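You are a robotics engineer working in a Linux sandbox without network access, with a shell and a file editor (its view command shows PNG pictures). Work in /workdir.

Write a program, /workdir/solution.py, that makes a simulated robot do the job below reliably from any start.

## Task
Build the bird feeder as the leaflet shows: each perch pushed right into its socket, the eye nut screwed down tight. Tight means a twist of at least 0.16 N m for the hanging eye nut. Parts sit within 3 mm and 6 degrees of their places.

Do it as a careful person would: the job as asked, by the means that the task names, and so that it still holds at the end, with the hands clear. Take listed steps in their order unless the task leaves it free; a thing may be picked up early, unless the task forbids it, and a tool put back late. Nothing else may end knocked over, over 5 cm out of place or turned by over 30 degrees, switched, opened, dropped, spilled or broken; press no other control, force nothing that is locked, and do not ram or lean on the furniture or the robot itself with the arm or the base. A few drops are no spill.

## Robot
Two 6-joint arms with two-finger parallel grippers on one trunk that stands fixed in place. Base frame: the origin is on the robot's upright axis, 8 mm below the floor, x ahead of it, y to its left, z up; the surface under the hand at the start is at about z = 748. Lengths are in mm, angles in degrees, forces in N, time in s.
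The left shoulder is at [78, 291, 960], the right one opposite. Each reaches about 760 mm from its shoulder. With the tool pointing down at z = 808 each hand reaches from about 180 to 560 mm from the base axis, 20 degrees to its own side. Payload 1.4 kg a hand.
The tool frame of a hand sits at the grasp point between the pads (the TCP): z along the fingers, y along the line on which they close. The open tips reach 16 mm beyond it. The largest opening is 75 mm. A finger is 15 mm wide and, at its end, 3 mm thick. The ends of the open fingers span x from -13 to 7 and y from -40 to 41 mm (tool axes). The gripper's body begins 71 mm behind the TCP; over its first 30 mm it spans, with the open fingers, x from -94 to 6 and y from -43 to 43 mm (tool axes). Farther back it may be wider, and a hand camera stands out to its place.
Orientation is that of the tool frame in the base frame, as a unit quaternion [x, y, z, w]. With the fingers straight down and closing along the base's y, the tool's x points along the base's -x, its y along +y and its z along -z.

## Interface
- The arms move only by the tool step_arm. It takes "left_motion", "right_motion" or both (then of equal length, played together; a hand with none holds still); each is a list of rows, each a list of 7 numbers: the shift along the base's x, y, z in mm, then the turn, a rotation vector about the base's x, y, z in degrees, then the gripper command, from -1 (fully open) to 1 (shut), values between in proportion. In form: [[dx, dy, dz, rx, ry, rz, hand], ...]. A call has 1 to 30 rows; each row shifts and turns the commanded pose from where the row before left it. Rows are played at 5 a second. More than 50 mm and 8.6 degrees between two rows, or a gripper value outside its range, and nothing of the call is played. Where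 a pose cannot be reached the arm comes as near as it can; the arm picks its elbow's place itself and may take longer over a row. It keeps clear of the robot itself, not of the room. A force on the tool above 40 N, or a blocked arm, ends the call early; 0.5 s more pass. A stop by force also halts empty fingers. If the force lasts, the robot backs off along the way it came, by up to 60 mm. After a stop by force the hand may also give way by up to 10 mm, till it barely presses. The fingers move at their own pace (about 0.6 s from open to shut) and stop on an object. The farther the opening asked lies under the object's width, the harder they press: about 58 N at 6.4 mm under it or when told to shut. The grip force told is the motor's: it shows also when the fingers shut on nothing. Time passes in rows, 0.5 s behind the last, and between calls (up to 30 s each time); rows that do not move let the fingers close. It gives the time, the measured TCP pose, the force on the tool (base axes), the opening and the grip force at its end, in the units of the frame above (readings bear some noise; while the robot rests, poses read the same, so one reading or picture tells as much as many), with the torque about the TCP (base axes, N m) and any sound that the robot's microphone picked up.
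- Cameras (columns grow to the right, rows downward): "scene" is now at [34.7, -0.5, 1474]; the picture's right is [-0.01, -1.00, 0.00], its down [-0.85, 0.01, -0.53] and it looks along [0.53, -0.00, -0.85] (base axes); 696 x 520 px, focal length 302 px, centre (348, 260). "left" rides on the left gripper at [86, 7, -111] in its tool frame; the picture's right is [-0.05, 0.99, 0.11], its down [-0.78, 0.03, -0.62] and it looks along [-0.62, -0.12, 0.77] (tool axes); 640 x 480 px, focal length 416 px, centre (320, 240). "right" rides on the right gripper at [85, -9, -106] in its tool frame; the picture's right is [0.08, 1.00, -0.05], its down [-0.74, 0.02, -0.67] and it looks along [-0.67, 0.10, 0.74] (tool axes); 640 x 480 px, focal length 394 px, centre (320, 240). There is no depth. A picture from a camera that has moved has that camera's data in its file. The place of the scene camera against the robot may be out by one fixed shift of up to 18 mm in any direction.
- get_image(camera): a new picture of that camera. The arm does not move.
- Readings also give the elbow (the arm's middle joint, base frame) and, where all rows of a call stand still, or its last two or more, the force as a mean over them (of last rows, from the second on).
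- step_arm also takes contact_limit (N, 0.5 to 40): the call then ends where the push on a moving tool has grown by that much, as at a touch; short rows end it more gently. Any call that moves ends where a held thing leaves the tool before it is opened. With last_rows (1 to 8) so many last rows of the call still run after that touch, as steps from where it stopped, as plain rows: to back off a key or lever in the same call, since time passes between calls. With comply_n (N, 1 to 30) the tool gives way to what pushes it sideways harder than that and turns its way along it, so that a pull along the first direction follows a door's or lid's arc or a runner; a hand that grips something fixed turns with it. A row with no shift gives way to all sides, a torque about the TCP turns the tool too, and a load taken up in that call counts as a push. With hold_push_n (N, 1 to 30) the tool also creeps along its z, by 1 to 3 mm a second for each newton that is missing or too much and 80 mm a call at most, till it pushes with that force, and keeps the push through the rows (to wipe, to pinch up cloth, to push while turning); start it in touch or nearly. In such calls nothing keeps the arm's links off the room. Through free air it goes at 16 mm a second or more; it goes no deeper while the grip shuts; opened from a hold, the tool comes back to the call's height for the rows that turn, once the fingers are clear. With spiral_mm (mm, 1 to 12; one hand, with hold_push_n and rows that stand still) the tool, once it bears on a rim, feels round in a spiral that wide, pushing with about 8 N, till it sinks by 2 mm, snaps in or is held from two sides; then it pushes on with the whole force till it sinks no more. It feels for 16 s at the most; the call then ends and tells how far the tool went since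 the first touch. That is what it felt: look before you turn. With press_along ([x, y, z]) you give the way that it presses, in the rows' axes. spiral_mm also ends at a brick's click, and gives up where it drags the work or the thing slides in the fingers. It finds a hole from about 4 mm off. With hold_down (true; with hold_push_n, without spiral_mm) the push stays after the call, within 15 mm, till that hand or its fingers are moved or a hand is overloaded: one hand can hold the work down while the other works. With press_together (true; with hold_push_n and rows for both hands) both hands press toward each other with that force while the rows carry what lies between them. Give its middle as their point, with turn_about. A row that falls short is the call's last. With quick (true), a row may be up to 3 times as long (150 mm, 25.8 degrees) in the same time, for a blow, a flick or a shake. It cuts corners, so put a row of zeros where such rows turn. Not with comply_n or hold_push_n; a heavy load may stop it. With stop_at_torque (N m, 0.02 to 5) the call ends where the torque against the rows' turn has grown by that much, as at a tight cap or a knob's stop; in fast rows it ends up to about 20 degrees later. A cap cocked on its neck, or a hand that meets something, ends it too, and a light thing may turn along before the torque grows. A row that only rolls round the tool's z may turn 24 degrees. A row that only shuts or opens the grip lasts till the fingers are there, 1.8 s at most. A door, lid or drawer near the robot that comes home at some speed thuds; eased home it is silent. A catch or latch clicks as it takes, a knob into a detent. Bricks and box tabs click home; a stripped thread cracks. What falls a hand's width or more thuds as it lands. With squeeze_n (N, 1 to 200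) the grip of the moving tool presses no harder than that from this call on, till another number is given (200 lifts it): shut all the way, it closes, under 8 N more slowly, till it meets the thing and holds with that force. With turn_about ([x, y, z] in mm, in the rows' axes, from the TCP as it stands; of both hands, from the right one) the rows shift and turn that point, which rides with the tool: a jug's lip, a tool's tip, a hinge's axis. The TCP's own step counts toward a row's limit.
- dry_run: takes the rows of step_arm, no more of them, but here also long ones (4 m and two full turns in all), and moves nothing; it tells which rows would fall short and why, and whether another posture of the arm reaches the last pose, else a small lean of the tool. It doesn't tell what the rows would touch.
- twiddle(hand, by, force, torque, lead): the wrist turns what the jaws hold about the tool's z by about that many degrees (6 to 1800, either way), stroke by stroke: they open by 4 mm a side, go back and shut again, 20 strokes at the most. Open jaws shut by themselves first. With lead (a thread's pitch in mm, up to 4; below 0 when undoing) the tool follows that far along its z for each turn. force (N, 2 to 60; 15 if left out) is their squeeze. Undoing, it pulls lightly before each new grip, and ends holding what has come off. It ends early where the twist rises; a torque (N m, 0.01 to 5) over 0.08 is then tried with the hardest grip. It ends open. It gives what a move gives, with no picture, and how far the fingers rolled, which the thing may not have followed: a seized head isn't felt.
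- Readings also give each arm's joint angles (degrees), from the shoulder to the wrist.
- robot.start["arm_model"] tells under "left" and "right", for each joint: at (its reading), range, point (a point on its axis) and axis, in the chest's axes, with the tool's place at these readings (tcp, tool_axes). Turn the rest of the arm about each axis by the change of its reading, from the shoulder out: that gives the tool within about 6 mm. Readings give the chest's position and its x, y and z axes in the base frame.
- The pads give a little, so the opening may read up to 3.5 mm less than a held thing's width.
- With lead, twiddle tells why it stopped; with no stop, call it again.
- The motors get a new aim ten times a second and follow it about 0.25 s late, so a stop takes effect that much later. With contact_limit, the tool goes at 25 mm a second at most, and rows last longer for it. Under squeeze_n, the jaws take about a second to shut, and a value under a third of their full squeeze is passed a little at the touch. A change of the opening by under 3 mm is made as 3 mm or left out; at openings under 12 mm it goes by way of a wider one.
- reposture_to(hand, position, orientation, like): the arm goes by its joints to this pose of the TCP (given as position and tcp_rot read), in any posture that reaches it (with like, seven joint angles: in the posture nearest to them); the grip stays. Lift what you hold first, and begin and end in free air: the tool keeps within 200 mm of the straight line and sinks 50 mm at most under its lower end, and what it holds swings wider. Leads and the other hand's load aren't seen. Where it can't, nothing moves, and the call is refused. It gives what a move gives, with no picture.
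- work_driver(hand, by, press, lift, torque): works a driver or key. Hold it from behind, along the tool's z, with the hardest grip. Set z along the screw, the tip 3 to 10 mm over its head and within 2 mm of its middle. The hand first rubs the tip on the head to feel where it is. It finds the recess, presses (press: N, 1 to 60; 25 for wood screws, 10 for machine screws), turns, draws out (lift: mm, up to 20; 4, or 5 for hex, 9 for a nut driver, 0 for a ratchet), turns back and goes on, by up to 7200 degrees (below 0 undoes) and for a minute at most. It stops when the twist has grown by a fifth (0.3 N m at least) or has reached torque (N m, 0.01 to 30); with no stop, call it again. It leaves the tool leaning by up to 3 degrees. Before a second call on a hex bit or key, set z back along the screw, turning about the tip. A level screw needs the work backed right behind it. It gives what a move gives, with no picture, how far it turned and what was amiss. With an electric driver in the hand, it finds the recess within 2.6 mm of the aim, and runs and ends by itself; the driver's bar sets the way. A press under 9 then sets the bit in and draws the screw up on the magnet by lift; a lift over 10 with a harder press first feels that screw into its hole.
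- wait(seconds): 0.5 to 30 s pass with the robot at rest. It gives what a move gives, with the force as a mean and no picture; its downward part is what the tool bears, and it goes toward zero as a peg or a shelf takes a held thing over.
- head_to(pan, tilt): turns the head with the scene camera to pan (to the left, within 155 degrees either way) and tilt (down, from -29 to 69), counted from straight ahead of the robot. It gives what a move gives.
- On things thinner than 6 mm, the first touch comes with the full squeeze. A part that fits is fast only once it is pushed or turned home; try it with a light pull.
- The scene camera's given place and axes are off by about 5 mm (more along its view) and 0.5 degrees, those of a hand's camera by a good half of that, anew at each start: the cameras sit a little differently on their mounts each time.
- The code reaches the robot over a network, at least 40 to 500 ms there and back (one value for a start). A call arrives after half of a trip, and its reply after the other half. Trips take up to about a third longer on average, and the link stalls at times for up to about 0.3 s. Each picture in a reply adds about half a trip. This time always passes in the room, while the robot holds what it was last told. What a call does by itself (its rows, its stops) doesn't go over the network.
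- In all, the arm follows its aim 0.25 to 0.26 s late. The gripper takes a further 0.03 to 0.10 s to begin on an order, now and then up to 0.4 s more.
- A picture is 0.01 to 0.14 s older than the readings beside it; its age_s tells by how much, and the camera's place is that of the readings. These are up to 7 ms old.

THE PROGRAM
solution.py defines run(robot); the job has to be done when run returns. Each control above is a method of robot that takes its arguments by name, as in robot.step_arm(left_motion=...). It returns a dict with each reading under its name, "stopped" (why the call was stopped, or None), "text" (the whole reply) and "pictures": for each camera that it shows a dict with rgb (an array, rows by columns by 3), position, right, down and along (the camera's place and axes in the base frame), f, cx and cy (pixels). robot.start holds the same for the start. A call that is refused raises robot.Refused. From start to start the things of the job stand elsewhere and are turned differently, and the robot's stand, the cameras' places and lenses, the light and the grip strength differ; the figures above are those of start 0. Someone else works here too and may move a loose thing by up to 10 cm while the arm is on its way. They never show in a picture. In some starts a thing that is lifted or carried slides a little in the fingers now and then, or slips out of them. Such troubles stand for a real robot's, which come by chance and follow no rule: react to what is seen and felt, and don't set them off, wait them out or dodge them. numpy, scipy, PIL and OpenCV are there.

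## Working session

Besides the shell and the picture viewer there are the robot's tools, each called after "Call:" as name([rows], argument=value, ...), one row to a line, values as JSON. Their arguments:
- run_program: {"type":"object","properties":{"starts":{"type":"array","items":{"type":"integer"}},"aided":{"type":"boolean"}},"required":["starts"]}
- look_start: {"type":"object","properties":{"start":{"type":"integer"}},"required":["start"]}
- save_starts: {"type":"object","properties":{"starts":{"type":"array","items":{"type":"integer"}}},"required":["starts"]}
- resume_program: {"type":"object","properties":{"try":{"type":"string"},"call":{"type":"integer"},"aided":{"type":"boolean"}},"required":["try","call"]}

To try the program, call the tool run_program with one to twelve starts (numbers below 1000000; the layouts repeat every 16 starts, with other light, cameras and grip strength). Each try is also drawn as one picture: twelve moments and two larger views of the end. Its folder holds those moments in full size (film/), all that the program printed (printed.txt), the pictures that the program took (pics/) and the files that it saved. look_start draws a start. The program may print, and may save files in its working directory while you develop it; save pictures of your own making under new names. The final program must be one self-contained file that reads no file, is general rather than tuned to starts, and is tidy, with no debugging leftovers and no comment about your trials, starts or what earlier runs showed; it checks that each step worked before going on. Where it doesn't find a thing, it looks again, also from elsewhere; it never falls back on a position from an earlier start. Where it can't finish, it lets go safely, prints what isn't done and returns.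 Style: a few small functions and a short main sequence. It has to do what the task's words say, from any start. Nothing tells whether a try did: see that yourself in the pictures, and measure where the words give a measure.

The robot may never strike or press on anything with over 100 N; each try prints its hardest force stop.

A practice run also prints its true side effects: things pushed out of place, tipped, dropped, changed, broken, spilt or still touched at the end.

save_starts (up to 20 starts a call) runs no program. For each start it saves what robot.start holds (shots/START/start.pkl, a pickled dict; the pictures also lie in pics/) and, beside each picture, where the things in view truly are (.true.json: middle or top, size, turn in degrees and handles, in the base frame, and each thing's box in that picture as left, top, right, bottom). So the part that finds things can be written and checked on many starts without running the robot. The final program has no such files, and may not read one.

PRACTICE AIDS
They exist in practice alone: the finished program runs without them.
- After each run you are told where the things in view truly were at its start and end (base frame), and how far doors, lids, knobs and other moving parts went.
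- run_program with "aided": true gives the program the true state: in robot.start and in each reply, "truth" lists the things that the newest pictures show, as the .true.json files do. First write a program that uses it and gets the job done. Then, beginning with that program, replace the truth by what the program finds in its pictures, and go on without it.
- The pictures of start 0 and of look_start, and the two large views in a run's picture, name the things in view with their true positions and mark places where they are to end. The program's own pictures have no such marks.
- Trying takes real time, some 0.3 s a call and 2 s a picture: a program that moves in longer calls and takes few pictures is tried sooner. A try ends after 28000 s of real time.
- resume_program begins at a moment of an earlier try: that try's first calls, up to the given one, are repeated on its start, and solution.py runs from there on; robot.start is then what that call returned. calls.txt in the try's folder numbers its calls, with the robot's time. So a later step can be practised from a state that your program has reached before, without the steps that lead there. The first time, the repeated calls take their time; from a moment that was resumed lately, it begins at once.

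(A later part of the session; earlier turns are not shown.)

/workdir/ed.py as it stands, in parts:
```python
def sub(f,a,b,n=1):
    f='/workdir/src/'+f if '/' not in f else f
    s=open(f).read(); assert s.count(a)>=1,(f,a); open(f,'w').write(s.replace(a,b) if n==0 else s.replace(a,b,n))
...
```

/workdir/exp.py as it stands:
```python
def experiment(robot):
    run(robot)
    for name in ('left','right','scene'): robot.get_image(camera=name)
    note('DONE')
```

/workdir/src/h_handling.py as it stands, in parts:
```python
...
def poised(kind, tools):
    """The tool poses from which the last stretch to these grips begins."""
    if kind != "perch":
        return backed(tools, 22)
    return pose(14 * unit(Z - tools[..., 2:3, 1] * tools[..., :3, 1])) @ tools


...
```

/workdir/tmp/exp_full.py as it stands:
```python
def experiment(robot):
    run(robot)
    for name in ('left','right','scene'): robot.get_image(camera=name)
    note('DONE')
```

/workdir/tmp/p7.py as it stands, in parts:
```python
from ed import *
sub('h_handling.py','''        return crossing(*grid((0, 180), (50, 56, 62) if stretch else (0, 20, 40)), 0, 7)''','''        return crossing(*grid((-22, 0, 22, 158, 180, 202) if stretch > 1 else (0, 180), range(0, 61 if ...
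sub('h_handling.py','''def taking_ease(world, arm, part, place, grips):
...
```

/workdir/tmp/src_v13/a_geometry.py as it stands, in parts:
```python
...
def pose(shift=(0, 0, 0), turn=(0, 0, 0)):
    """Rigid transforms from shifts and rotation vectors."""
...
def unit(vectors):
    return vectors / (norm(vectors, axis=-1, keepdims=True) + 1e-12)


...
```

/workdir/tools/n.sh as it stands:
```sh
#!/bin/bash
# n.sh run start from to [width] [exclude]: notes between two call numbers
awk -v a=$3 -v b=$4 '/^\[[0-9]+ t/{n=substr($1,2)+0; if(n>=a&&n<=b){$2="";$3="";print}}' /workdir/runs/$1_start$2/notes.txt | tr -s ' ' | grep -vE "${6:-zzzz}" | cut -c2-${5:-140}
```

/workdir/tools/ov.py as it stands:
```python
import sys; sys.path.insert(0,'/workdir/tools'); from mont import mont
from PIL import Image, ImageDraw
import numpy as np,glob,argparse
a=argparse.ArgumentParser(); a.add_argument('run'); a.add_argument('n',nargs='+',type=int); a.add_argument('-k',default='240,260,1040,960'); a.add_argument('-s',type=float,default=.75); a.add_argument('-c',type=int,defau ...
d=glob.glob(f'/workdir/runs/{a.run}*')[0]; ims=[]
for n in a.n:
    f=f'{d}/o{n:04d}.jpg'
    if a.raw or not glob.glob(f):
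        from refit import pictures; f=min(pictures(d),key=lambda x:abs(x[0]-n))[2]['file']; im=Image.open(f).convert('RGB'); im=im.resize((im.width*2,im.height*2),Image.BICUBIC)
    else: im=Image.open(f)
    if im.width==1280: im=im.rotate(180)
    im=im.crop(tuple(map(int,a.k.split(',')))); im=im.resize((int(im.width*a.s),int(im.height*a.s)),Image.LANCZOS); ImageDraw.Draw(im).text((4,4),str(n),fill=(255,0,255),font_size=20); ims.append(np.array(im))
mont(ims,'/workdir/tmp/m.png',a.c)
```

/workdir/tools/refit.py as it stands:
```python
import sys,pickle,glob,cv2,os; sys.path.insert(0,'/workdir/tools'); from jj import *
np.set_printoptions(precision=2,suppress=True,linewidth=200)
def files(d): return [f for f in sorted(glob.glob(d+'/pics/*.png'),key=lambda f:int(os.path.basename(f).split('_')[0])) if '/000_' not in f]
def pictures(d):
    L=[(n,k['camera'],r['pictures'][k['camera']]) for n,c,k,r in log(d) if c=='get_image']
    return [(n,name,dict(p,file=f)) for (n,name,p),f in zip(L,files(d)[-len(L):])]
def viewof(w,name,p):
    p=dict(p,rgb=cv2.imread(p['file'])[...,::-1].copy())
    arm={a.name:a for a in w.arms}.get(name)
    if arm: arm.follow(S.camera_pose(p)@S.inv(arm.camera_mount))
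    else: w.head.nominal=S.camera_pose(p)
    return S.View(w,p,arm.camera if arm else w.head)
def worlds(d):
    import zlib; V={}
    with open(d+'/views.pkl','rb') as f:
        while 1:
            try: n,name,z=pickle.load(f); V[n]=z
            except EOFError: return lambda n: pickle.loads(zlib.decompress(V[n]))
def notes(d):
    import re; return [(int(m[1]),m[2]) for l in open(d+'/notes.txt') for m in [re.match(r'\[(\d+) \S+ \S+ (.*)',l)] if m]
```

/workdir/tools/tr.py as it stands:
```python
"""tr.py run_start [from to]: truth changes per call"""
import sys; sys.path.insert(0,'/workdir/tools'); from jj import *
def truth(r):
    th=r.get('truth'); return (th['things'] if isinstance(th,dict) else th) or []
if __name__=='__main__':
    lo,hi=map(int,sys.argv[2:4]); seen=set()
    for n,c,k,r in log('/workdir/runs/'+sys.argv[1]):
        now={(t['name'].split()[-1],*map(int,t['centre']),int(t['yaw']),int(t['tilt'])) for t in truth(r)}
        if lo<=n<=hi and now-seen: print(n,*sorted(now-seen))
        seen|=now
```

```bash
cd /workdir && export OMP_NUM_THREADS=1 PYTHONPATH=$PYTHONPATH:/workdir:/workdir/tools; python tools/tr.py 048_start152 0 378 | grep rest | cut -c1-300 | tail -3; cat > tmp/q.py <<'E'
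from refit import *
for d,n0,n1 in (('runs/048_start152',375,386),('runs/048_start160',414,423)):
    for n,c,k,r in log(d):
        if n0<=n<=n1: print(n,c,{kk:(len(v) if isinstance(v,list) else v) for kk,v in k.items()}, r.get('left_position'), r.get('left_joint angles'),r.get('left_grip_width'), r.get('right_position'),r.get('right_grip_width'))
E
python tmp/q.py; python tools/ov.py 048_start152 378 382 -s 0.7 -c 2
```

```text
1 ('base', 534, -105, 878, -14, 0) ('cone', 387, 74, 767, -107, 0) ('lid', 321, -405, 761, -110, 0) ('nut', 432, -337, 757, 95, 106) ('perch', 327, -226, 765, 76, 0) ('perch', 360, -235, 765, 76, 0) ('perch', 393, -243, 765, -107, 0) ('perch', 426, -251, 765, 76, 0) ('rest', 376, -239, 756, -104, 0)
170 ('perch', 327, -225, 765, 76, 0) ('perch', 360, -234, 765, 76, 0) ('perch', 392, -242, 765, -108, 0) ('rest', 376, -238, 756, -104, 0)
171 ('perch', 326, -226, 767, 75, 3) ('perch', 393, -242, 765, -108, 0) ('rest', 376, -238, 756, -105, 0)
375 get_image {'camera': 'right'} None None None None None
376 step_arm {'right_motion': 20} [510.4, -45.9, 912.7] [33.4, 32.7, 0.0, 96.2, -6.6, 73.0, -11.0] 75.0 [42.7, -519.6, 1064.2] 19.2
377 step_arm {'left_motion': 21} [409.9, -171.5, 813.9] [49.2, 57.4, 0.0, 62.8, 29.1, 62.8, -56.7] 18.9 [42.4, -519.7, 1064.2] 19.2
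378 get_image {'camera': 'left'} None None None None None
379 step_arm {'left_motion': 20} [409.6, -217.4, 777.1] [52.4, 71.7, 0.0, 43.3, 33.0, 64.8, -54.2] 18.9 [42.4, -519.7, 1064.2] 19.2
380 step_arm {'left_motion': 14} [407.9, -217.8, 773.5] [52.5, 72.0, 0.0, 43.5, 32.7, 64.7, -54.2] 18.9 [42.4, -519.7, 1064.2] 19.2
381 step_arm {'left_motion': 14} [405.7, -217.4, 775.3] [52.7, 71.9, 0.0, 43.1, 33.7, 64.7, -54.2] 18.9 [42.4, -519.7, 1064.2] 19.2
382 get_image {'camera': 'left'} None None None None None
383 step_arm {'left_motion': 15} [390.9, -219.9, 763.7] [54.6, 68.7, 0.0, 52.6, 25.3, 67.9, -49.9] 18.9 [42.3, -519.7, 1064.2] 19.2
384 step_arm {'left_motion': 14} [390.9, -220.2, 762.4] [54.6, 69.0, 0.0, 52.2, 25.5, 67.9, -50.0] 18.9 [42.4, -519.7, 1064.2] 19.2
385 step_arm {'left_motion': 14} [389.8, -218.9, 762.6] [54.6, 68.8, 0.0, 52.3, 26.0, 67.8, -49.9] 18.9 [42.4, -519.7, 1064.2] 19.2
386 step_arm {'left_motion': 2, 'squeeze_n': 40} [389.8, -219.9, 763.6] [54.7, 68.8, 0.0, 52.4, 25.6, 67.8, -49.9] 0.0 [42.4, -519.7, 1064.2] 19.2
414 step_arm {'left_motion': 12} [401.7, 146.3, 904.0] [22.5, -5.6, 0.0, 150.1, -25.6, 84.7, -5.7] 18.6 [436.0, -0.7, 919.4] 74.7
415 get_image {'camera': 'left'} None None None None None
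416 step_arm {'left_motion': 19} [491.5, 120.1, 870.3] [12.0, 45.0, 0.0, 71.1, 62.2, 45.1, -89.4] 18.6 [436.0, -0.7, 919.4] 74.7
417 step_arm {'right_motion': 5} [491.4, 120.2, 870.2] [12.0, 45.0, 0.0, 71.1, 62.2, 45.1, -89.4] 18.6 [397.7, -29.3, 834.5] 74.7
418 get_image {'camera': 'left'} None None None None None
419 get_image {'camera': 'right'} None None None None None
420 step_arm {'left_motion': 20} [556.2, 254.2, 840.4] [7.0, 30.2, 0.0, 110.1, -6.4, 95.9, 3.0] 75.0 [397.7, -29.3, 834.5] 74.7
421 get_image {'camera': 'left'} None None None None None
422 step_arm {'left_motion': 18} [588.5, 253.9, 806.2] [6.6, 40.4, 0.0, 101.8, -8.1, 96.0, 3.0] 75.0 [397.7, -29.3, 834.5] 74.7
423 get_image {'camera': 'left'} None None None None None
```

View /workdir/tmp/m.png

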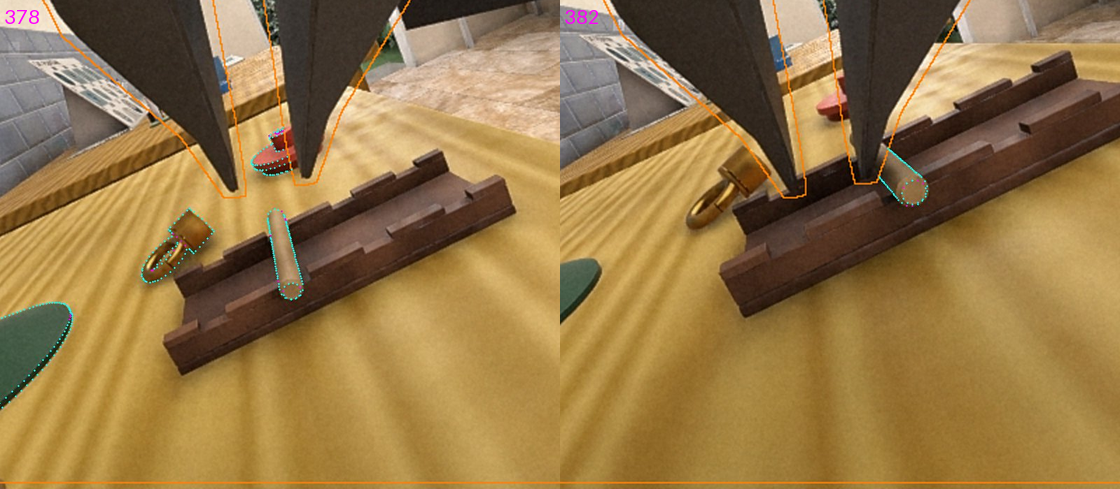

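```bash
cd /workdir && export OMP_NUM_THREADS=1 PYTHONPATH=$PYTHONPATH:/workdir:/workdir/tools; python - <<'E'
from ed import *
sub('h_handling.py','pose(14 * unit(Z','pose(17 * unit(Z')
E
tools/mall.sh 8 2; cp tmp/loader.py solution.py; cp tmp/exp_full.py exp.py; rm -rf tmp/src_v14; cp -r src tmp/src_v14; df -h /workdir | tail -1; du -sh runs
```

```text
8: 80 [0 0 0 0 0 1 4 5 6 5 1 3 0 0 2 0 1 0] R:tube nut 0 [608 t1140 w20] DONE 
2: 80 [0 0 1 0 0 0 0 2 3 0 0 0 0 2 0 0 0 0] R:nut 0 [586 t1107 w16] DONE 
/dev/vda        252G   20G   63G  24% /
18G	runs
```

Call:
run_program(starts=[162,164,166,167,168,169,170,171,172,173,174,175], aided=true)

```text
start 162: the program ran to its end; ended at 1977 s after 870 calls; force stops 0; side effects: none; picture: runs/049_start162/film.png
truly, at the start (base frame, mm): feeder base middle [492.0, 113.0, 861.0], turned 3.0 degrees; seed cone middle [430.0, 407.0, 757.0], turned -165.0 degrees; port ring middle [544.0, 505.0, 768.0], turned 66.0 degrees; wooden perch middle [431.0, -48.0, 755.0], turned 104.0 degrees; wooden perch middle [465.0, -30.0, 755.0], turned 99.0 degrees; seed tube middle [367.0, 202.0, 764.0], turned -98.0 degrees; port ring middle [575.0, 369.0, 768.0], turned -57.0 degrees; wooden perch middle [498.0, -12.0, 754.0], turned 88.0 degrees; wooden perch middle [537.0, -19.0, 755.0], turned 99.0 degrees; seed tube middle [563.0, -261.0, 764.0], turned -146.0 degrees; tube lid middle [471.0, 269.0, 751.0], turned 9.0 degrees; rain roof middle [638.0, -26.0, 757.0], turned -87.0 degrees; hanging eye nut middle [574.0, -158.0, 747.0], turned -18.0 degrees; perch rest middle [483.0, -28.0, 747.0], turned -81.0 degrees
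truly, at the end (base frame, mm): feeder base middle [492.0, 114.0, 861.0], turned 2.0 degrees; port ring middle [490.0, 113.0, 866.0], turned 69.0 degrees; wooden perch middle [513.0, 173.0, 759.0], turned 69.0 degrees; wooden perch middle [467.0, 54.0, 851.0], turned 69.0 degrees; seed tube middle [490.0, 114.0, 819.0], turned -111.0 degrees; port ring middle [491.0, 114.0, 773.0], turned -110.0 degrees; wooden perch middle [468.0, 53.0, 758.0], turned 70.0 degrees; rain roof middle [491.0, 114.0, 954.0], turned -68.0 degrees; hanging eye nut middle [492.0, 114.0, 993.0], turned -106.0 degrees
The feeder is built.

start 164: the program ran to its end; ended at 1604 s after 722 calls; force stops 0; side effects: none; picture: runs/049_start164/film.png
truly, at the start (base frame, mm): feeder base middle [366.0, 108.0, 860.0], turned 155.0 degrees; seed cone middle [290.0, 362.0, 759.0], turned -154.0 degrees; port ring middle [401.0, 233.0, 770.0], turned 10.0 degrees; wooden perch middle [289.0, -93.0, 758.0], turned -91.0 degrees; wooden perch middle [327.0, -93.0, 758.0], turned 90.0 degrees; seed tube middle [410.0, 338.0, 766.0], turned -41.0 degrees; port ring middle [543.0, 163.0, 770.0], turned -8.0 degrees; wooden perch middle [366.0, -93.0, 758.0], turned 90.0 degrees; wooden perch middle [405.0, -93.0, 758.0], turned -90.0 degrees; seed tube middle [378.0, 466.0, 766.0], turned -98.0 degrees; tube lid middle [334.0, -221.0, 753.0], turned -171.0 degrees; rain roof middle [551.0, -13.0, 759.0], turned 153.0 degrees; hanging eye nut middle [498.0, -200.0, 749.0], turned 50.0 degrees; perch rest middle [347.0, -93.0, 750.0], turned -90.0 degrees
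truly, at the end (base frame, mm): feeder base middle [366.0, 111.0, 860.0], turned 150.0 degrees; port ring middle [366.0, 111.0, 774.0], turned -43.0 degrees; wooden perch middle [320.0, 151.0, 851.0], turned -41.0 degrees; wooden perch middle [411.0, 70.0, 851.0], turned 137.0 degrees; seed tube middle [366.0, 111.0, 819.0], turned -76.0 degrees; port ring middle [366.0, 111.0, 865.0], turned -42.0 degrees; wooden perch middle [321.0, 153.0, 760.0], turned 137.0 degrees; wooden perch middle [411.0, 69.0, 760.0], turned -42.0 degrees; rain roof middle [366.0, 111.0, 950.0], turned 169.0 degrees; hanging eye nut middle [366.0, 111.0, 988.0], turned 44.0 degrees
The feeder is built.

start 166: the program ran to its end; ended at 1550 s after 805 calls; force stops 0; side effects: none; picture: runs/049_start166/film.png
truly, at the start (base frame, mm): feeder base middle [468.0, 106.0, 863.0], turned -19.0 degrees; seed cone middle [470.0, 240.0, 761.0], turned 110.0 degrees; port ring middle [494.0, 347.0, 772.0], turned -8.0 degrees; wooden perch middle [367.0, -160.0, 760.0], turned 83.0 degrees; wooden perch middle [406.0, -157.0, 760.0], turned 83.0 degrees; seed tube middle [371.0, 282.0, 768.0], turned 53.0 degrees; port ring middle [569.0, 298.0, 772.0], turned -104.0 degrees; wooden perch middle [442.0, -161.0, 760.0], turned -97.0 degrees; wooden perch middle [478.0, -165.0, 760.0], turned -97.0 degrees; seed tube middle [388.0, 447.0, 768.0], turned 16.0 degrees; tube lid middle [482.0, -275.0, 756.0], turned -40.0 degrees; rain roof middle [588.0, -110.0, 761.0], turned -44.0 degrees; perch rest middle [424.0, -159.0, 752.0], turned -97.0 degrees
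truly, at the end (base frame, mm): feeder base middle [470.0, 105.0, 863.0], turned -21.0 degrees; port ring middle [469.0, 105.0, 867.0], turned -82.0 degrees; wooden perch middle [461.0, 166.0, 853.0], turned 98.0 degrees; wooden perch middle [461.0, 165.0, 763.0], turned 99.0 degrees; seed tube middle [469.0, 105.0, 822.0], turned 46.0 degrees; port ring middle [470.0, 105.0, 777.0], turned -82.0 degrees; wooden perch middle [478.0, 43.0, 763.0], turned -82.0 degrees; wooden perch middle [478.0, 44.0, 853.0], turned -82.0 degrees; rain roof middle [470.0, 105.0, 953.0], turned -63.0 degrees; hanging eye nut middle [470.0, 105.0, 991.0], turned 135.0 degrees
The feeder is built.

start 167: the program ran to its end; ended at 2020 s after 903 calls; force stops 0; side effects: none; picture: runs/049_start167/film.png
truly, at the start (base frame, mm): feeder base middle [504.0, -155.0, 858.0], turned -117.0 degrees; seed cone middle [341.0, -185.0, 756.0], turned -103.0 degrees; port ring middle [480.0, 238.0, 768.0], turned -62.0 degrees; wooden perch middle [336.0, -286.0, 756.0], turned 77.0 degrees; wooden perch middle [369.0, -294.0, 756.0], turned 77.0 degrees; seed tube middle [692.0, -189.0, 764.0], turned 159.0 degrees; port ring middle [686.0, 80.0, 768.0], turned 63.0 degrees; wooden perch middle [402.0, -301.0, 756.0], turned 74.0 degrees; wooden perch middle [435.0, -309.0, 756.0], turned 77.0 degrees; seed tube middle [487.0, 59.0, 764.0], turned 119.0 degrees; tube lid middle [536.0, -495.0, 751.0], turned 65.0 degrees; rain roof middle [583.0, -313.0, 757.0], turned 179.0 degrees; hanging eye nut middle [380.0, -392.0, 747.0], turned 102.0 degrees; perch rest middle [385.0, -298.0, 748.0], turned -103.0 degrees
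truly, at the end (base frame, mm): feeder base middle [507.0, -157.0, 858.0], turned -124.0 degrees; port ring middle [505.0, -157.0, 862.0], turned -119.0 degrees; wooden perch middle [536.0, -103.0, 758.0], turned 62.0 degrees; wooden perch middle [535.0, -103.0, 848.0], turned 61.0 degrees; seed tube middle [506.0, -157.0, 817.0], turned 173.0 degrees; port ring middle [507.0, -157.0, 772.0], turned 61.0 degrees; wooden perch middle [477.0, -211.0, 758.0], turned 61.0 degrees; wooden perch middle [475.0, -210.0, 848.0], turned 61.0 degrees; rain roof middle [506.0, -157.0, 948.0], turned 162.0 degrees; hanging eye nut middle [507.0, -157.0, 986.0], turned 105.0 degrees
The feeder is built.

start 168: the program ran to its end; ended at 1954 s after 791 calls; force stops 0; side effects: none; picture: runs/049_start168/film.png
truly, at the start (base frame, mm): feeder base middle [534.0, -105.0, 878.0], turned -14.0 degrees; seed cone middle [387.0, 74.0, 767.0], turned -107.0 degrees; port ring middle [477.0, 95.0, 779.0], turned -38.0 degrees; wooden perch middle [327.0, -226.0, 765.0], turned 76.0 degrees; wooden perch middle [360.0, -235.0, 765.0], turned 76.0 degrees; seed tube middle [725.0, 28.0, 775.0], turned 140.0 degrees; port ring middle [523.0, 262.0, 779.0], turned 159.0 degrees; wooden perch middle [393.0, -243.0, 765.0], turned -107.0 degrees; wooden perch middle [426.0, -251.0, 765.0], turned 76.0 degrees; seed tube middle [477.0, 389.0, 775.0], turned -90.0 degrees; tube lid middle [321.0, -405.0, 761.0], turned -110.0 degrees; rain roof middle [562.0, -343.0, 767.0], turned -88.0 degrees; hanging eye nut middle [432.0, -337.0, 757.0], turned 95.0 degrees; perch rest middle [376.0, -239.0, 756.0], turned -104.0 degrees
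truly, at the end (base frame, mm): feeder base middle [533.0, -90.0, 878.0], turned -31.0 degrees; port ring middle [532.0, -90.0, 784.0], turned -119.0 degrees; wooden perch middle [565.0, -31.0, 769.0], turned 60.0 degrees; wooden perch middle [499.0, -147.0, 867.0], turned 61.0 degrees; seed tube middle [532.0, -89.0, 833.0], turned 173.0 degrees; port ring middle [531.0, -89.0, 883.0], turned 61.0 degrees; wooden perch middle [563.0, -30.0, 867.0], turned -117.0 degrees; wooden perch middle [500.0, -148.0, 769.0], turned 61.0 degrees; rain roof middle [532.0, -89.0, 976.0], turned -99.0 degrees; hanging eye nut middle [533.0, -90.0, 1018.0], turned -151.0 degrees
The feeder is built.

start 169: the program ran to its end; ended at 1701 s after 848 calls; force stops 0; side effects: none; picture: runs/049_start169/film.png
truly, at the start (base frame, mm): feeder base middle [607.0, -66.0, 869.0], turned 177.0 degrees; seed cone middle [458.0, 197.0, 764.0], turned 119.0 degrees; port ring middle [586.0, 106.0, 776.0], turned 92.0 degrees; wooden perch middle [357.0, -230.0, 762.0], turned -94.0 degrees; wooden perch middle [394.0, -232.0, 762.0], turned -94.0 degrees; seed tube middle [425.0, 69.0, 772.0], turned 18.0 degrees; port ring middle [651.0, 257.0, 776.0], turned -111.0 degrees; wooden perch middle [431.0, -235.0, 762.0], turned -91.0 degrees; wooden perch middle [469.0, -237.0, 762.0], turned -94.0 degrees; seed tube middle [493.0, 344.0, 772.0], turned 63.0 degrees; tube lid middle [439.0, -128.0, 759.0], turned 166.0 degrees; rain roof middle [583.0, -257.0, 765.0], turned -98.0 degrees; hanging eye nut middle [461.0, -367.0, 755.0], turned -15.0 degrees; perch rest middle [413.0, -233.0, 754.0], turned -94.0 degrees
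truly, at the end (base frame, mm): feeder base middle [612.0, -50.0, 869.0], turned 161.0 degrees; port ring middle [611.0, -51.0, 781.0], turned -107.0 degrees; wooden perch middle [629.0, 10.0, 766.0], turned -107.0 degrees; wooden perch middle [628.0, 11.0, 859.0], turned -106.0 degrees; seed tube middle [610.0, -51.0, 827.0], turned 28.0 degrees; port ring middle [611.0, -51.0, 873.0], turned 74.0 degrees; wooden perch middle [593.0, -111.0, 859.0], turned 74.0 degrees; wooden perch middle [593.0, -111.0, 766.0], turned -107.0 degrees; seed tube middle [611.0, -51.0, 920.0], turned -19.0 degrees; rain roof middle [611.0, -50.0, 961.0], turned -115.0 degrees; hanging eye nut middle [612.0, -50.0, 1001.0], turned 130.0 degrees
The feeder is built.

start 170: the program ran to its end; ended at 1876 s after 816 calls; force stops 0; side effects: none; picture: runs/049_start170/film.png
truly, at the start (base frame, mm): feeder base middle [495.0, 115.0, 867.0], turned 114.0 degrees; seed cone middle [356.0, 462.0, 766.0], turned -29.0 degrees; port ring middle [686.0, 51.0, 777.0], turned 51.0 degrees; wooden perch middle [403.0, -45.0, 764.0], turned -73.0 degrees; wooden perch middle [437.0, -36.0, 764.0], turned 105.0 degrees; seed tube middle [612.0, 316.0, 773.0], turned -169.0 degrees; port ring middle [429.0, 323.0, 777.0], turned 169.0 degrees; wooden perch middle [471.0, -27.0, 764.0], turned -71.0 degrees; wooden perch middle [504.0, -17.0, 764.0], turned 105.0 degrees; seed tube middle [486.0, 415.0, 773.0], turned -74.0 degrees; tube lid middle [414.0, -273.0, 761.0], turned 38.0 degrees; rain roof middle [691.0, -199.0, 766.0], turned -82.0 degrees; hanging eye nut middle [684.0, -336.0, 757.0], turned -176.0 degrees; perch rest middle [454.0, -31.0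, 756.0], turned -75.0 degrees
truly, at the end (base frame, mm): feeder base middle [498.0, 116.0, 867.0], turned 110.0 degrees; port ring middle [497.0, 116.0, 782.0], turned 111.0 degrees; wooden perch middle [520.0, 59.0, 768.0], turned -68.0 degrees; wooden perch middle [520.0, 60.0, 858.0], turned 112.0 degrees; seed tube middle [497.0, 116.0, 827.0], turned -167.0 degrees; port ring middle [497.0, 117.0, 871.0], turned 113.0 degrees; wooden perch middle [473.0, 173.0, 858.0], turned -67.0 degrees; wooden perch middle [474.0, 173.0, 768.0], turned 113.0 degrees; rain roof middle [498.0, 116.0, 956.0], turned -45.0 degrees; hanging eye nut middle [498.0, 116.0, 995.0], turned 123.0 degrees
The feeder is built.

start 171: the program ran to its end; ended at 467 s after 192 calls; force stops 0; side effects: none; picture: runs/049_start171/film.png
truly, at the start (base frame, mm): feeder base middle [592.0, 35.0, 853.0], turned -116.0 degrees; seed cone middle [345.0, -221.0, 748.0], turned 104.0 degrees; port ring middle [468.0, 162.0, 759.0], turned -27.0 degrees; wooden perch middle [366.0, -126.0, 747.0], turned 101.0 degrees; wooden perch middle [400.0, -120.0, 747.0], turned 101.0 degrees; seed tube middle [401.0, 297.0, 755.0], turned -80.0 degrees; port ring middle [509.0, 245.0, 759.0], turned -24.0 degrees; wooden perch middle [434.0, -113.0, 747.0], turned 101.0 degrees; wooden perch middle [468.0, -106.0, 747.0], turned -79.0 degrees; seed tube middle [439.0, 425.0, 755.0], turned -137.0 degrees; tube lid middle [682.0, 179.0, 743.0], turned -58.0 degrees; rain roof middle [605.0, -208.0, 749.0], turned -137.0 degrees; hanging eye nut middle [439.0, -309.0, 739.0], turned -7.0 degrees; perch rest middle [417.0, -116.0, 739.0], turned -79.0 degrees
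truly, at the end (base frame, mm): feeder base middle [595.0, 34.0, 853.0], turned -116.0 degrees; seed cone middle [594.0, 35.0, 752.0], turned 169.0 degrees; port ring middle [461.0, 217.0, 759.0], turned 9.0 degrees; wooden perch middle [366.0, -126.0, 747.0], turned 101.0 degrees; wooden perch middle [400.0, -120.0, 747.0], turned 101.0 degrees; seed tube middle [401.0, 297.0, 755.0], turned -80.0 degrees; port ring middle [513.0, 252.0, 759.0], turned -26.0 degrees; wooden perch middle [434.0, -113.0, 747.0], turned 101.0 degrees; wooden perch middle [468.0, -106.0, 747.0], turned -79.0 degrees; seed tube middle [439.0, 425.0, 755.0], turned -137.0 degrees; tube lid middle [682.0, 179.0, 743.0], turned -58.0 degrees; rain roof middle [605.0, -208.0, 749.0], turned -137.0 degrees; hanging eye nut middle [439.0, -309.0, 739.0], turned -7.0 degrees
Gave up at lower ring: there is no way to shift the ring. Not done: lower ring, first perch, second perch, lower tube, upper ring, third perch, fourth perch, lining up the perches, upper tube, lid, roof, eye nut, tightening the nut, finding the perches again, checking perch 1, checking perch 2, checking perch 3, checking perch 4

start 172: the program ran to its end; ended at 1806 s after 872 calls; force stops 0; side effects: none; picture: runs/049_start172/film.png
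truly, at the start (base frame, mm): feeder base middle [472.0, -67.0, 874.0], turned -117.0 degrees; seed cone middle [639.0, 38.0, 764.0], turned -149.0 degrees; port ring middle [626.0, 244.0, 776.0], turned -101.0 degrees; wooden perch middle [432.0, -201.0, 761.0], turned -86.0 degrees; wooden perch middle [466.0, -199.0, 761.0], turned 94.0 degrees; seed tube middle [637.0, 409.0, 771.0], turned 160.0 degrees; port ring middle [467.0, 163.0, 776.0], turned 177.0 degrees; wooden perch middle [499.0, -196.0, 761.0], turned 94.0 degrees; wooden perch middle [533.0, -194.0, 761.0], turned -86.0 degrees; seed tube middle [512.0, 351.0, 771.0], turned -175.0 degrees; tube lid middle [653.0, -122.0, 758.0], turned -39.0 degrees; rain roof middle [757.0, -324.0, 764.0], turned -11.0 degrees; hanging eye nut middle [546.0, -346.0, 754.0], turned -6.0 degrees; perch rest middle [483.0, -198.0, 752.0], turned -86.0 degrees
truly, at the end (base frame, mm): feeder base middle [474.0, -66.0, 874.0], turned -119.0 degrees; port ring middle [473.0, -66.0, 879.0], turned -122.0 degrees; wooden perch middle [507.0, -9.0, 766.0], turned -120.0 degrees; wooden perch middle [508.0, -10.0, 864.0], turned -123.0 degrees; port ring middle [474.0, -66.0, 781.0], turned 60.0 degrees; wooden perch middle [440.0, -124.0, 766.0], turned 60.0 degrees; wooden perch middle [438.0, -123.0, 864.0], turned -121.0 degrees; seed tube middle [473.0, -66.0, 830.0], turned 59.0 degrees; rain roof middle [473.0, -66.0, 971.0], turned 49.0 degrees; hanging eye nut middle [474.0, -66.0, 1013.0], turned -44.0 degrees
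The feeder is built.

start 173: the program ran to its end; ended at 1728 s after 749 calls; force stops 0; side effects: none; picture: runs/049_start173/film.png
truly, at the start (base frame, mm): feeder base middle [470.0, 15.0, 878.0], turned 103.0 degrees; seed cone middle [560.0, 193.0, 768.0], turned 27.0 degrees; port ring middle [372.0, 245.0, 780.0], turned -33.0 degrees; wooden perch middle [247.0, -182.0, 765.0], turned 93.0 degrees; wooden perch middle [284.0, -180.0, 765.0], turned 93.0 degrees; seed tube middle [482.0, 410.0, 776.0], turned 68.0 degrees; port ring middle [572.0, 351.0, 780.0], turned -27.0 degrees; wooden perch middle [322.0, -178.0, 765.0], turned -87.0 degrees; wooden perch middle [359.0, -153.0, 765.0], turned 83.0 degrees; seed tube middle [317.0, 134.0, 776.0], turned 29.0 degrees; tube lid middle [308.0, -381.0, 762.0], turned -28.0 degrees; rain roof middle [492.0, -191.0, 768.0], turned 112.0 degrees; hanging eye nut middle [437.0, -359.0, 758.0], turned 177.0 degrees; perch rest middle [303.0, -179.0, 757.0], turned -87.0 degrees
truly, at the end (base frame, mm): feeder base middle [468.0, 17.0, 878.0], turned 100.0 degrees; port ring middle [468.0, 17.0, 785.0], turned -82.0 degrees; wooden perch middle [477.0, -48.0, 868.0], turned 98.0 degrees; wooden perch middle [460.0, 84.0, 868.0], turned 97.0 degrees; port ring middle [468.0, 18.0, 883.0], turned -82.0 degrees; wooden perch middle [459.0, 83.0, 770.0], turned -81.0 degrees; wooden perch middle [478.0, -49.0, 770.0], turned 97.0 degrees; seed tube middle [468.0, 18.0, 834.0], turned 136.0 degrees; rain roof middle [468.0, 17.0, 976.0], turned 83.0 degrees; hanging eye nut middle [468.0, 17.0, 1017.0], turned 43.0 degrees
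The feeder is built.

start 174: the program ran to its end; ended at 1888 s after 823 calls; force stops 0; side effects: none; picture: runs/049_start174/film.png
truly, at the start (base frame, mm): feeder base middle [490.0, 263.0, 867.0], turned -67.0 degrees; seed cone middle [475.0, -114.0, 762.0], turned 105.0 degrees; port ring middle [292.0, 247.0, 773.0], turned -77.0 degrees; wooden perch middle [314.0, -20.0, 761.0], turned -71.0 degrees; wooden perch middle [348.0, -8.0, 761.0], turned -71.0 degrees; seed tube middle [370.0, 437.0, 769.0], turned 140.0 degrees; port ring middle [461.0, 500.0, 773.0], turned -22.0 degrees; wooden perch middle [382.0, 3.0, 761.0], turned -71.0 degrees; wooden perch middle [415.0, 15.0, 761.0], turned -70.0 degrees; seed tube middle [297.0, 604.0, 769.0], turned -28.0 degrees; tube lid middle [262.0, 469.0, 756.0], turned 97.0 degrees; rain roof middle [556.0, 93.0, 762.0], turned 3.0 degrees; hanging eye nut middle [583.0, -87.0, 752.0], turned 167.0 degrees; perch rest middle [365.0, -3.0, 752.0], turned -71.0 degrees
truly, at the end (base frame, mm): feeder base middle [494.0, 260.0, 867.0], turned -65.0 degrees; port ring middle [493.0, 261.0, 778.0], turned -80.0 degrees; wooden perch middle [484.0, 333.0, 854.0], turned -85.0 degrees; wooden perch middle [483.0, 323.0, 764.0], turned -80.0 degrees; seed tube middle [493.0, 260.0, 825.0], turned 98.0 degrees; port ring middle [492.0, 261.0, 872.0], turned -83.0 degrees; wooden perch middle [500.0, 197.0, 857.0], turned -84.0 degrees; wooden perch middle [505.0, 198.0, 764.0], turned -79.0 degrees; seed tube middle [493.0, 260.0, 918.0], turned -60.0 degrees; rain roof middle [493.0, 259.0, 960.0], turned -14.0 degrees; hanging eye nut middle [494.0, 260.0, 1000.0], turned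 -102.0 degrees
Gave up at checking perch 4: there is no room to push a perch in. Not done: checking perch 4

start 175: the program ran to its end; ended at 1866 s after 919 calls; force stops 0; side effects: none; picture: runs/049_start175/film.png
truly, at the start (base frame, mm): feeder base middle [578.0, 270.0, 875.0], turned 103.0 degrees; seed cone middle [288.0, 269.0, 763.0], turned -51.0 degrees; port ring middle [420.0, 440.0, 775.0], turned 159.0 degrees; wooden perch middle [387.0, 16.0, 762.0], turned 130.0 degrees; wooden perch middle [415.0, 39.0, 762.0], turned 132.0 degrees; seed tube middle [265.0, 435.0, 771.0], turned 163.0 degrees; port ring middle [459.0, 575.0, 775.0], turned 44.0 degrees; wooden perch middle [442.0, 62.0, 762.0], turned 130.0 degrees; wooden perch middle [469.0, 85.0, 762.0], turned 134.0 degrees; seed tube middle [417.0, 234.0, 771.0], turned -5.0 degrees; tube lid middle [271.0, 569.0, 758.0], turned 4.0 degrees; rain roof middle [471.0, -133.0, 764.0], turned 51.0 degrees; hanging eye nut middle [578.0, 49.0, 753.0], turned 168.0 degrees; perch rest middle [428.0, 51.0, 753.0], turned -50.0 degrees
truly, at the end (base frame, mm): feeder base middle [531.0, 191.0, 875.0], turned 120.0 degrees; port ring middle [530.0, 191.0, 781.0], turned 120.0 degrees; wooden perch middle [497.0, 250.0, 864.0], turned 119.0 degrees; wooden perch middle [563.0, 133.0, 864.0], turned -59.0 degrees; seed tube middle [530.0, 191.0, 929.0], turned 40.0 degrees; port ring middle [530.0, 191.0, 879.0], turned -60.0 degrees; wooden perch middle [496.0, 249.0, 765.0], turned 120.0 degrees; wooden perch middle [564.0, 132.0, 765.0], turned -59.0 degrees; seed tube middle [529.0, 191.0, 830.0], turned 97.0 degrees; rain roof middle [531.0, 191.0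, 973.0], turned -3.0 degrees; hanging eye nut middle [531.0, 191.0, 1015.0], turned -136.0 degrees
The feeder is built.
```

```bash
cd /workdir; export OMP_NUM_THREADS=1 PYTHONPATH=$PYTHONPATH:/workdir:/workdir/tools; grep -E "TROUBLE|DRAG|LOST|REFUSED|STOPPED|LAG|ASIDE" runs/049*/notes.txt | grep -v "held thing left" | cut -c10-170; python tools/touch.py 049 | cut -c1-140
```

```text
start162/notes.txt:[509 t1160 w2188] TROUBLE the lid is not on its seat
start162/notes.txt:[554 t1268 w2343] TROUBLE the lid is not on its seat
start164/notes.txt:[296 t652 w999] TROUBLE the perch is not where it was
start166/notes.txt:[223 t435 w736] TROUBLE a perch is not home
start167/notes.txt:[193 t418 w638] TROUBLE a perch cannot be made out and has to be felt for
start167/notes.txt:[237 t520 w802] TROUBLE a perch is not home
start167/notes.txt:[624 t1400 w2555] TROUBLE the roof is not on its seat
start167/notes.txt:[877 t1954 w3783] TROUBLE the perch cannot be made out
start170/notes.txt:[213 t499 w810] TROUBLE a perch cannot be made out and has to be felt for
start171/notes.txt:[34 t92 w135] TROUBLE the cone is not where it was
start171/notes.txt:[125 t312 w390] LOST ring 0.8 0 [508.64 243.76 733.6 ]
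start171/notes.txt:[143 t380 w478] TROUBLE there is no way to shift the ring
start171/notes.txt:[154 t400 w502] TROUBLE there is no way to shift the ring
start171/notes.txt:[165 t420 w523] TROUBLE there is no way to shift the ring
start171/notes.txt:[176 t441 w544] TROUBLE there is no way to shift the ring
start171/notes.txt:[187 t462 w567] TROUBLE there is no way to shift the ring
start172/notes.txt:[243 t521 w810] TROUBLE a perch is not home
start172/notes.txt:[252 t542 w833] LOST perch 0.51 0 [ 458.23 -174.89  761.41]
start172/notes.txt:[617 t1290 w2246] TROUBLE the nut is not where it was
start174/notes.txt:[472 t1043 w2040] TROUBLE the lid is not on its seat
start174/notes.txt:[736 t1652 w3249] TROUBLE there is no room to push a perch in
start174/notes.txt:[751 t1696 w3296] TROUBLE there is no room to push a perch in
start174/notes.txt:[767 t1737 w3337] TROUBLE there is no room to push a perch in
start174/notes.txt:[784 t1783 w3384] TROUBLE there is no room to push a perch in
start174/notes.txt:[801 t1828 w3432] TROUBLE there is no room to push a perch in
start174/notes.txt:[817 t1872 w3479] TROUBLE there is no room to push a perch in
start175/notes.txt:[30 t59 w108] DRAG [-40. -80.   0.] 15.1 left
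start175/notes.txt:[129 t269 w365] TROUBLE there is no way to shift the ring
start175/notes.txt:[140 t284 w381] TROUBLE there is no way to shift the ring
start175/notes.txt:[260 t518 w723] STOPPED None ['right hand out of reach, approached as far as the arm can: row 18 (row 18: the arm would meet the other arm; sh
start175/notes.txt:[260 t518 w723] REFUSED left
start175/notes.txt:[260 t518 w723] REFUSED right
start175/notes.txt:[332 t662 w967] TROUBLE a perch is not home
049_start162 575 step_arm lid 6.0 mm 0 deg | lid | poised 1.19
049_start168 218 step_arm tube 5.8 mm 4 deg | lower tube | RELAY tube 10.15 left [620.    10.   748
049_start168 225 step_arm tube 3.0 mm 1 deg | lower tube | poised 0.8
049_start168 227 step_arm tube 2.0 mm 1 deg | lower tube | settle [-0.77  1.22 -3.42  0.24  0.19  0
049_start171 33 get_image cone 27.5 mm 1 deg | cone | FETCH cone 4.27 left -80.0 55.0
049_start174 620 step_arm ring 2.2 mm 1 deg | tightening the nut | gap 4.36
049_start174 620 step_arm perch 10.2 mm 4 deg | tightening the nut | gap 4.36
049_start174 620 step_arm perch 4.0 mm 4 deg | tightening the nut | gap 4.36
049_start174 620 step_arm perch 2.2 mm 1 deg | tightening the nut | gap 4.36
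049_start175 33 step_arm base 23.3 mm 2 deg | making room round the base | DRAG [-40. -80.   0.] 15.1 left
049_start175 37 step_arm base 17.9 mm 1 deg | making room round the base | poised 0.77
049_start175 38 step_arm base 2.2 mm 0 deg | making room round the base | settle [ 1.   -2.77  0.19  0.22 -0.08 -0
049_start175 157 step_arm ring 3.6 mm 1 deg | lower ring | poised -0.57
049_start175 157 step_arm ring 3.6 mm 1 deg | lower ring | poised -0.57
049_start175 229 step_arm perch 2.0 mm 1 deg | first perch | settle [-0.35  0.5  -2.9   0.04  0.07  0
049_start175 229 step_arm perch 2.0 mm 0 deg | first perch | settle [-0.35  0.5  -2.9   0.04  0.07  0
049_start175 229 step_arm perch 2.0 mm 1 deg | first perch | settle [-0.35  0.5  -2.9   0.04  0.07  0
049_start175 374 step_arm perch 3.6 mm 2 deg | second perch | relaxed [ 2.11 -1.66  1.18]
```

```bash
cd /workdir && export OMP_NUM_THREADS=1 PYTHONPATH=$PYTHONPATH:/workdir:/workdir/tools; tools/n.sh 049 171 60 125 190; python tools/tr.py 049_start171 60 192 | cut -c1-200
```

```text
61 look60 left base:.96/0
61 look61 right base:.83/3
61 seek base [0.9]
61 look60 left cone:.92/1
61 look61 right cone:.90/7
61 seek cone [0.91]
61 watch [ 0.62 0. -0.7 -0.68 0.04 1.34]
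62 settle [ 0.64 -0.1 -0.42 0.15 0.06 -0.1 ]
64 look63 left base:.92/12
64 look64 right base:.93/1
64 seek base [0.93]
64 look63 left cone:.96/1
64 look64 right cone:.91/4
64 seek cone [0.93]
64 watch [ 0.57 -0.11 -0.79 -0.4 0.24 1.23]
64 line up [-0.25 -1.64 -5.81]
65 settle [-0.45 -1.66 -0.97 0.15 -0.2 -0.16]
66 settle [-0.5 0.44 -0.14 0.18 0.06 -0.17]
68 look67 left base:.97/3
68 look68 right base:.94/0
68 seek base [0.95]
68 look67 left cone:.96/0
68 look68 right cone:.93/3
68 seek cone [0.94]
68 watch [ 0.54 -0.38 -0.85 -0.46 0.27 1.41]
68 line up [ 0.16 2.46 -5.28]
69 settle [ 0.94 1.4 -0.25 0.21 -0.13 0.11]
70 settle [-0.2 -0.26 0.07 0.05 -0.1 0.05]
72 look71 left base:.95/2
72 look72 right base:.93/1
72 seek base [0.94]
72 look71 left cone:.96/0
72 look72 right cone:.92/2
72 seek cone [0.94]
72 watch [ 0.52 -0.43 -0.88 -0.37 0.31 1.49]
72 line up [-1.1 -1.52 -5.13]
73 settle [-1.09 -1.49 0.72 0.01 -0.2 -0.26]
74 settle [-0.72 0.03 2.34 0.08 -0.16 -0.05]
75 settle [ 0.23 -0.06 0.05 0.09 -0.07 -0.09]
77 look76 left base:.97/3
77 look77 right base:.93/0
77 seek base [0.95]
77 look76 left cone:.96/0
77 look77 right cone:.91/2
77 seek cone [0.93]
77 watch [ 0.49 -0.54 -0.9 -0.39 0.33 1.57]
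77 line up [ 1.43 2.82 -5.16]
78 settle [ 0.45 2.5 -0.78 -0.01 0.2 0.27]
79 settle [ 0.76 0.46 0.61 -0.08 -0.19 0.14]
81 look80 left base:.90/8
81 look81 right base:.94/0
81 seek base [0.92]
81 look80 left cone:.96/0
81 look81 right cone:.91/10
81 seek cone [0.94]
81 watch [ 0.46 -0.78 -0.89 -0.65 0.49 1.52]
81 line up [-0.41 -1.6 -4.3 ]
82 settle [-2.41 -1.37 -1.15 0.25 0.14 -0.35]
82 thrust 1.33
83 pressed 4.81
84 entered 4.1 [-0.14 2.64 -4.1 ]
86 look85 left base:.97/7
86 look86 right base:.96/0
86 seek base [0.96]
86 look85 left cone:.86/0
86 look86 right cone:.92/2
86 seek cone [0.89]
86 watch [ 0.47 -0.84 -0.95 -0.55 0.35 1.59]
87 proof 11.08
88 sink [-0.37 -0.21 0.52]
89 sink [-0.6 -0.66 -1.89]
90 sink [ 0.35 -0.21 -0.85]
91 sink [-0.73 0.06 -0.9 ]
92 sink [-1.29 0.53 -2.55]
93 sink [-1.61 0.85 -2.28]
94 sink [-1.25 0.54 -1.32]
96 seat [ 0.9 -0.5 -0.73 -0. -0.24 0.01]
101 look100 left base:.85/5
101 look101 right base:.87/5
101 seek base [0.86]
101 look100 left cone:.95/1
101 look101 right
101 seek cone [0.95]
101 PLACED cone [-0.39 0.19 -0.54] 0.54 -39.11
101 CHECKPOINT cone call 101
101 STEP lower ring
101 FETCH ring 7.04 right 62.75 61.0
106 look105 right base:.83/5 ring:.87/6 lid:.92/4 tube:.68/1 tube:.65/8
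106 settle [ 0.54 1.24 1.71 -0.04 -0.22 0.03]
107 look107 right ring:.87/7
107 poised -1.91
108 settle [-2.16 0.04 -0.83 -0. 0. -0.13]
109 settle [-0.38 -0.23 0.16 0.02 -0.05 -0.07]
110 grip ring 56.1 [-0.77 -1.74 -0.91 -0.17 0.14 0.01]
111 STOPPED stopped in row 5 (right hand): the held thing left the tool; the commanded pose is now the measured one []
112 aimed left
113 aimed right
113 TROUBLE a move ended early (stopped in row 5 (right hand): the held thing left the tool; the commanded pose is now the measured one)
121 look121 scene base:.68/0 cone:.86/1
121 seek base [0.77]
123 look121 scene base:.67/0 roof:.93/0 ring:.54/0 lid:.80/0 tube:.85/0 tube:.83/0 perch:1.00/0 perch:1.00/0 perch:1.00/1 perch:1.00/0 nut:.82/0 cone:.90/0
123 look123 scene base:.70/0 cone:.90/0
123 seek base [0.8]
125 look123 scene base:.70/0 roof:.94/0 ring:.52/0 lid:.79/0 tube:.87/0 tube:.89/0 perch:.99/0 perch:.93/0 perch:.96/1 perch:.96/0 nut:.77/0 cone:.90/0
125 look125 scene base:.71/0 cone:.89/0
125 seek base [0.8]
125 look125 scene base:.71/0 roof:.93/0 ring:.50/1! lid:.83/0 tube:.86/0 tube:.87/0 perch:1.00/0 perch:1.00/0 perch:.92/0 perch:.99/0 nut:.83/0 cone:.89/0
125 LOST ring 0.8 0 [508.64 243.76 733.6 ]
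62 ('cone', 593, 37, 998, 168, 0)
63 ('cone', 593, 37, 998, 168, 1)
65 ('cone', 592, 35, 999, 168, 0)
66 ('cone', 592, 33, 998, 168, 0)
69 ('cone', 592, 35, 998, 168, 0)
70 ('cone', 594, 37, 998, 168, 0)
73 ('cone', 593, 35, 997, 168, 0)
74 ('cone', 592, 33, 995, 168, 0)
75 ('cone', 591, 33, 998, 168, 0)
78 ('cone', 593, 35, 999, 168, 0)
79 ('cone', 593, 37, 997, 168, 0)
82 ('cone', 594, 34, 992, 168, 0)
83 ('cone', 592, 36, 989, 168, 1)
87 ('cone', 593, 34, 982, 167, 0)
88 ('cone', 593, 35, 951, 167, 0)
89 ('cone', 593, 35, 922, 167, 0)
90 ('cone', 592, 35, 889, 167, 0)
91 ('cone', 593, 35, 858, 167, 0)
92 ('base', 594, 35, 853, -116, 0) ('cone', 594, 35, 828, 167, 0)
93 ('base', 595, 34, 853, -116, 0) ('cone', 594, 35, 797, 167, 0)
94 ('cone', 594, 35, 764, 167, 0)
95 ('cone', 594, 35, 753, 167, 0)
98 ('cone', 594, 35, 752, 169, 0)
111 ('ring', 461, 217, 759, 9, 90) ('ring', 513, 252, 759, -26, 0)
```

```bash
cd /workdir && export OMP_NUM_THREADS=1 PYTHONPATH=$PYTHONPATH:/workdir:/workdir/tools; tools/n.sh 049 171 125 155 170 | grep -v "look"; ls runs/049_start171/ runs/049_start171/pics | tail -32 | tr '\n' ' '; echo; tools/n.sh 049 175 110 175 170 | grep -v "look\|settle\|seek"; python tools/tr.py 049_start175 110 175 | cut -c1-160 | head -20
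```

```text
125 seek base [0.8]
125 LOST ring 0.8 0 [508.64 243.76 733.6 ]
127 seek base [0.94]
129 seek base [0.81]
129 SWING 36.5 0.39 0.74
129 SWING -68.5 0.53 0.65
129 SWING 29.5 0.39 0.74
131 seek base [0.9]
133 seek base [0.9]
133 SWING 75.5 0.45 0.65
133 SWING -63.5 0.46 0.63
133 SWING 25.5 0.44 0.64
133 SWING -73.5 0.51 0.63
133 SWING 34.5 0.46 0.64
135 seek base [0.5 0.2 0.17]
137 seek base [0.91]
137 SWING -56.5 0.44 0.66
137 SWING -53.5 0.44 0.66
139 seek base [0.9]
139 found ring 2.1 [464.72 185.81 762.5 ]
142 seek base [0.83]
142 SWING 59.5 0.39 0.69
142 SWING 29.5 0.43 0.71
142 found ring 1.86 [512.34 249.92 733.67]
143 TROUBLE there is no way to shift the ring
148 seek base [0.77]
150 seek base [0.84]
152 seek base [0.8]
154 TROUBLE there is no way to shift the ring
171_right.json 171_right.png 178_scene.json 178_scene.png 180_scene.json 180_scene.png 182_scene.json 182_scene.png 189_scene.json 189_scene.png 191_scene.json 191_scene.png 193_scene.json 193_scene.png 200_scene.json 200_scene.png 202_scene.json 202_scene.png 204_scene.json 204_scene.png 211_scene.json 211_scene.png 213_scene.json 213_scene.png 215_scene.json 215_scene.png 220_left.json 220_left.png 221_right.json 221_right.png 222_scene.json 222_scene.png 
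127 found ring 2.09 [448.13 484. 775.26]
129 TROUBLE there is no way to shift the ring
140 TROUBLE there is no way to shift the ring
151 RELAY ring 5.05 left [420. 370. 774.93] -166.08 101
156 poised -0.57
158 grip ring 60.2 [ 1.76 0.02 -0.51 -0.4 -0.46 0.15]
161 SWING -10.5 0.34 0.76
161 SWING -11.5 0.33 0.75
161 SWING -10.5 0.34 0.76
166 FETCH ring 4.04 left -54.63 61.0
171 poised 0.05
173 grip ring 60.5 [-0.43 -0.72 -1.06 -0.11 0.18 0.09]
175 stand by 90.0 390 20 0.29
115 ('ring', 460, 578, 775, 45, 0)
152 ('pot', 781, 778, 785, -100, 0)
157 ('ring', 458, 581, 775, 44, 0) ('ring', 469, 513, 775, 140, 90)
158 ('ring', 469, 512, 775, 139, 90)
159 ('ring', 470, 512, 816, 139, 90)
160 ('ring', 417, 404, 817, -168, 89)
162 ('ring', 418, 401, 775, -166, 90)
173 ('ring', 418, 401, 775, -167, 90)
174 ('ring', 417, 400, 818, -167, 90)
175 ('ring', 527, 190, 1067, 121, 1)
```

```bash
cd /workdir && export OMP_NUM_THREADS=1 PYTHONPATH=$PYTHONPATH:/workdir:/workdir/tools; python tools/ov.py 049_start171 129 133 139 142 -s 0.7 -c 2
```

```text
(no output)
```

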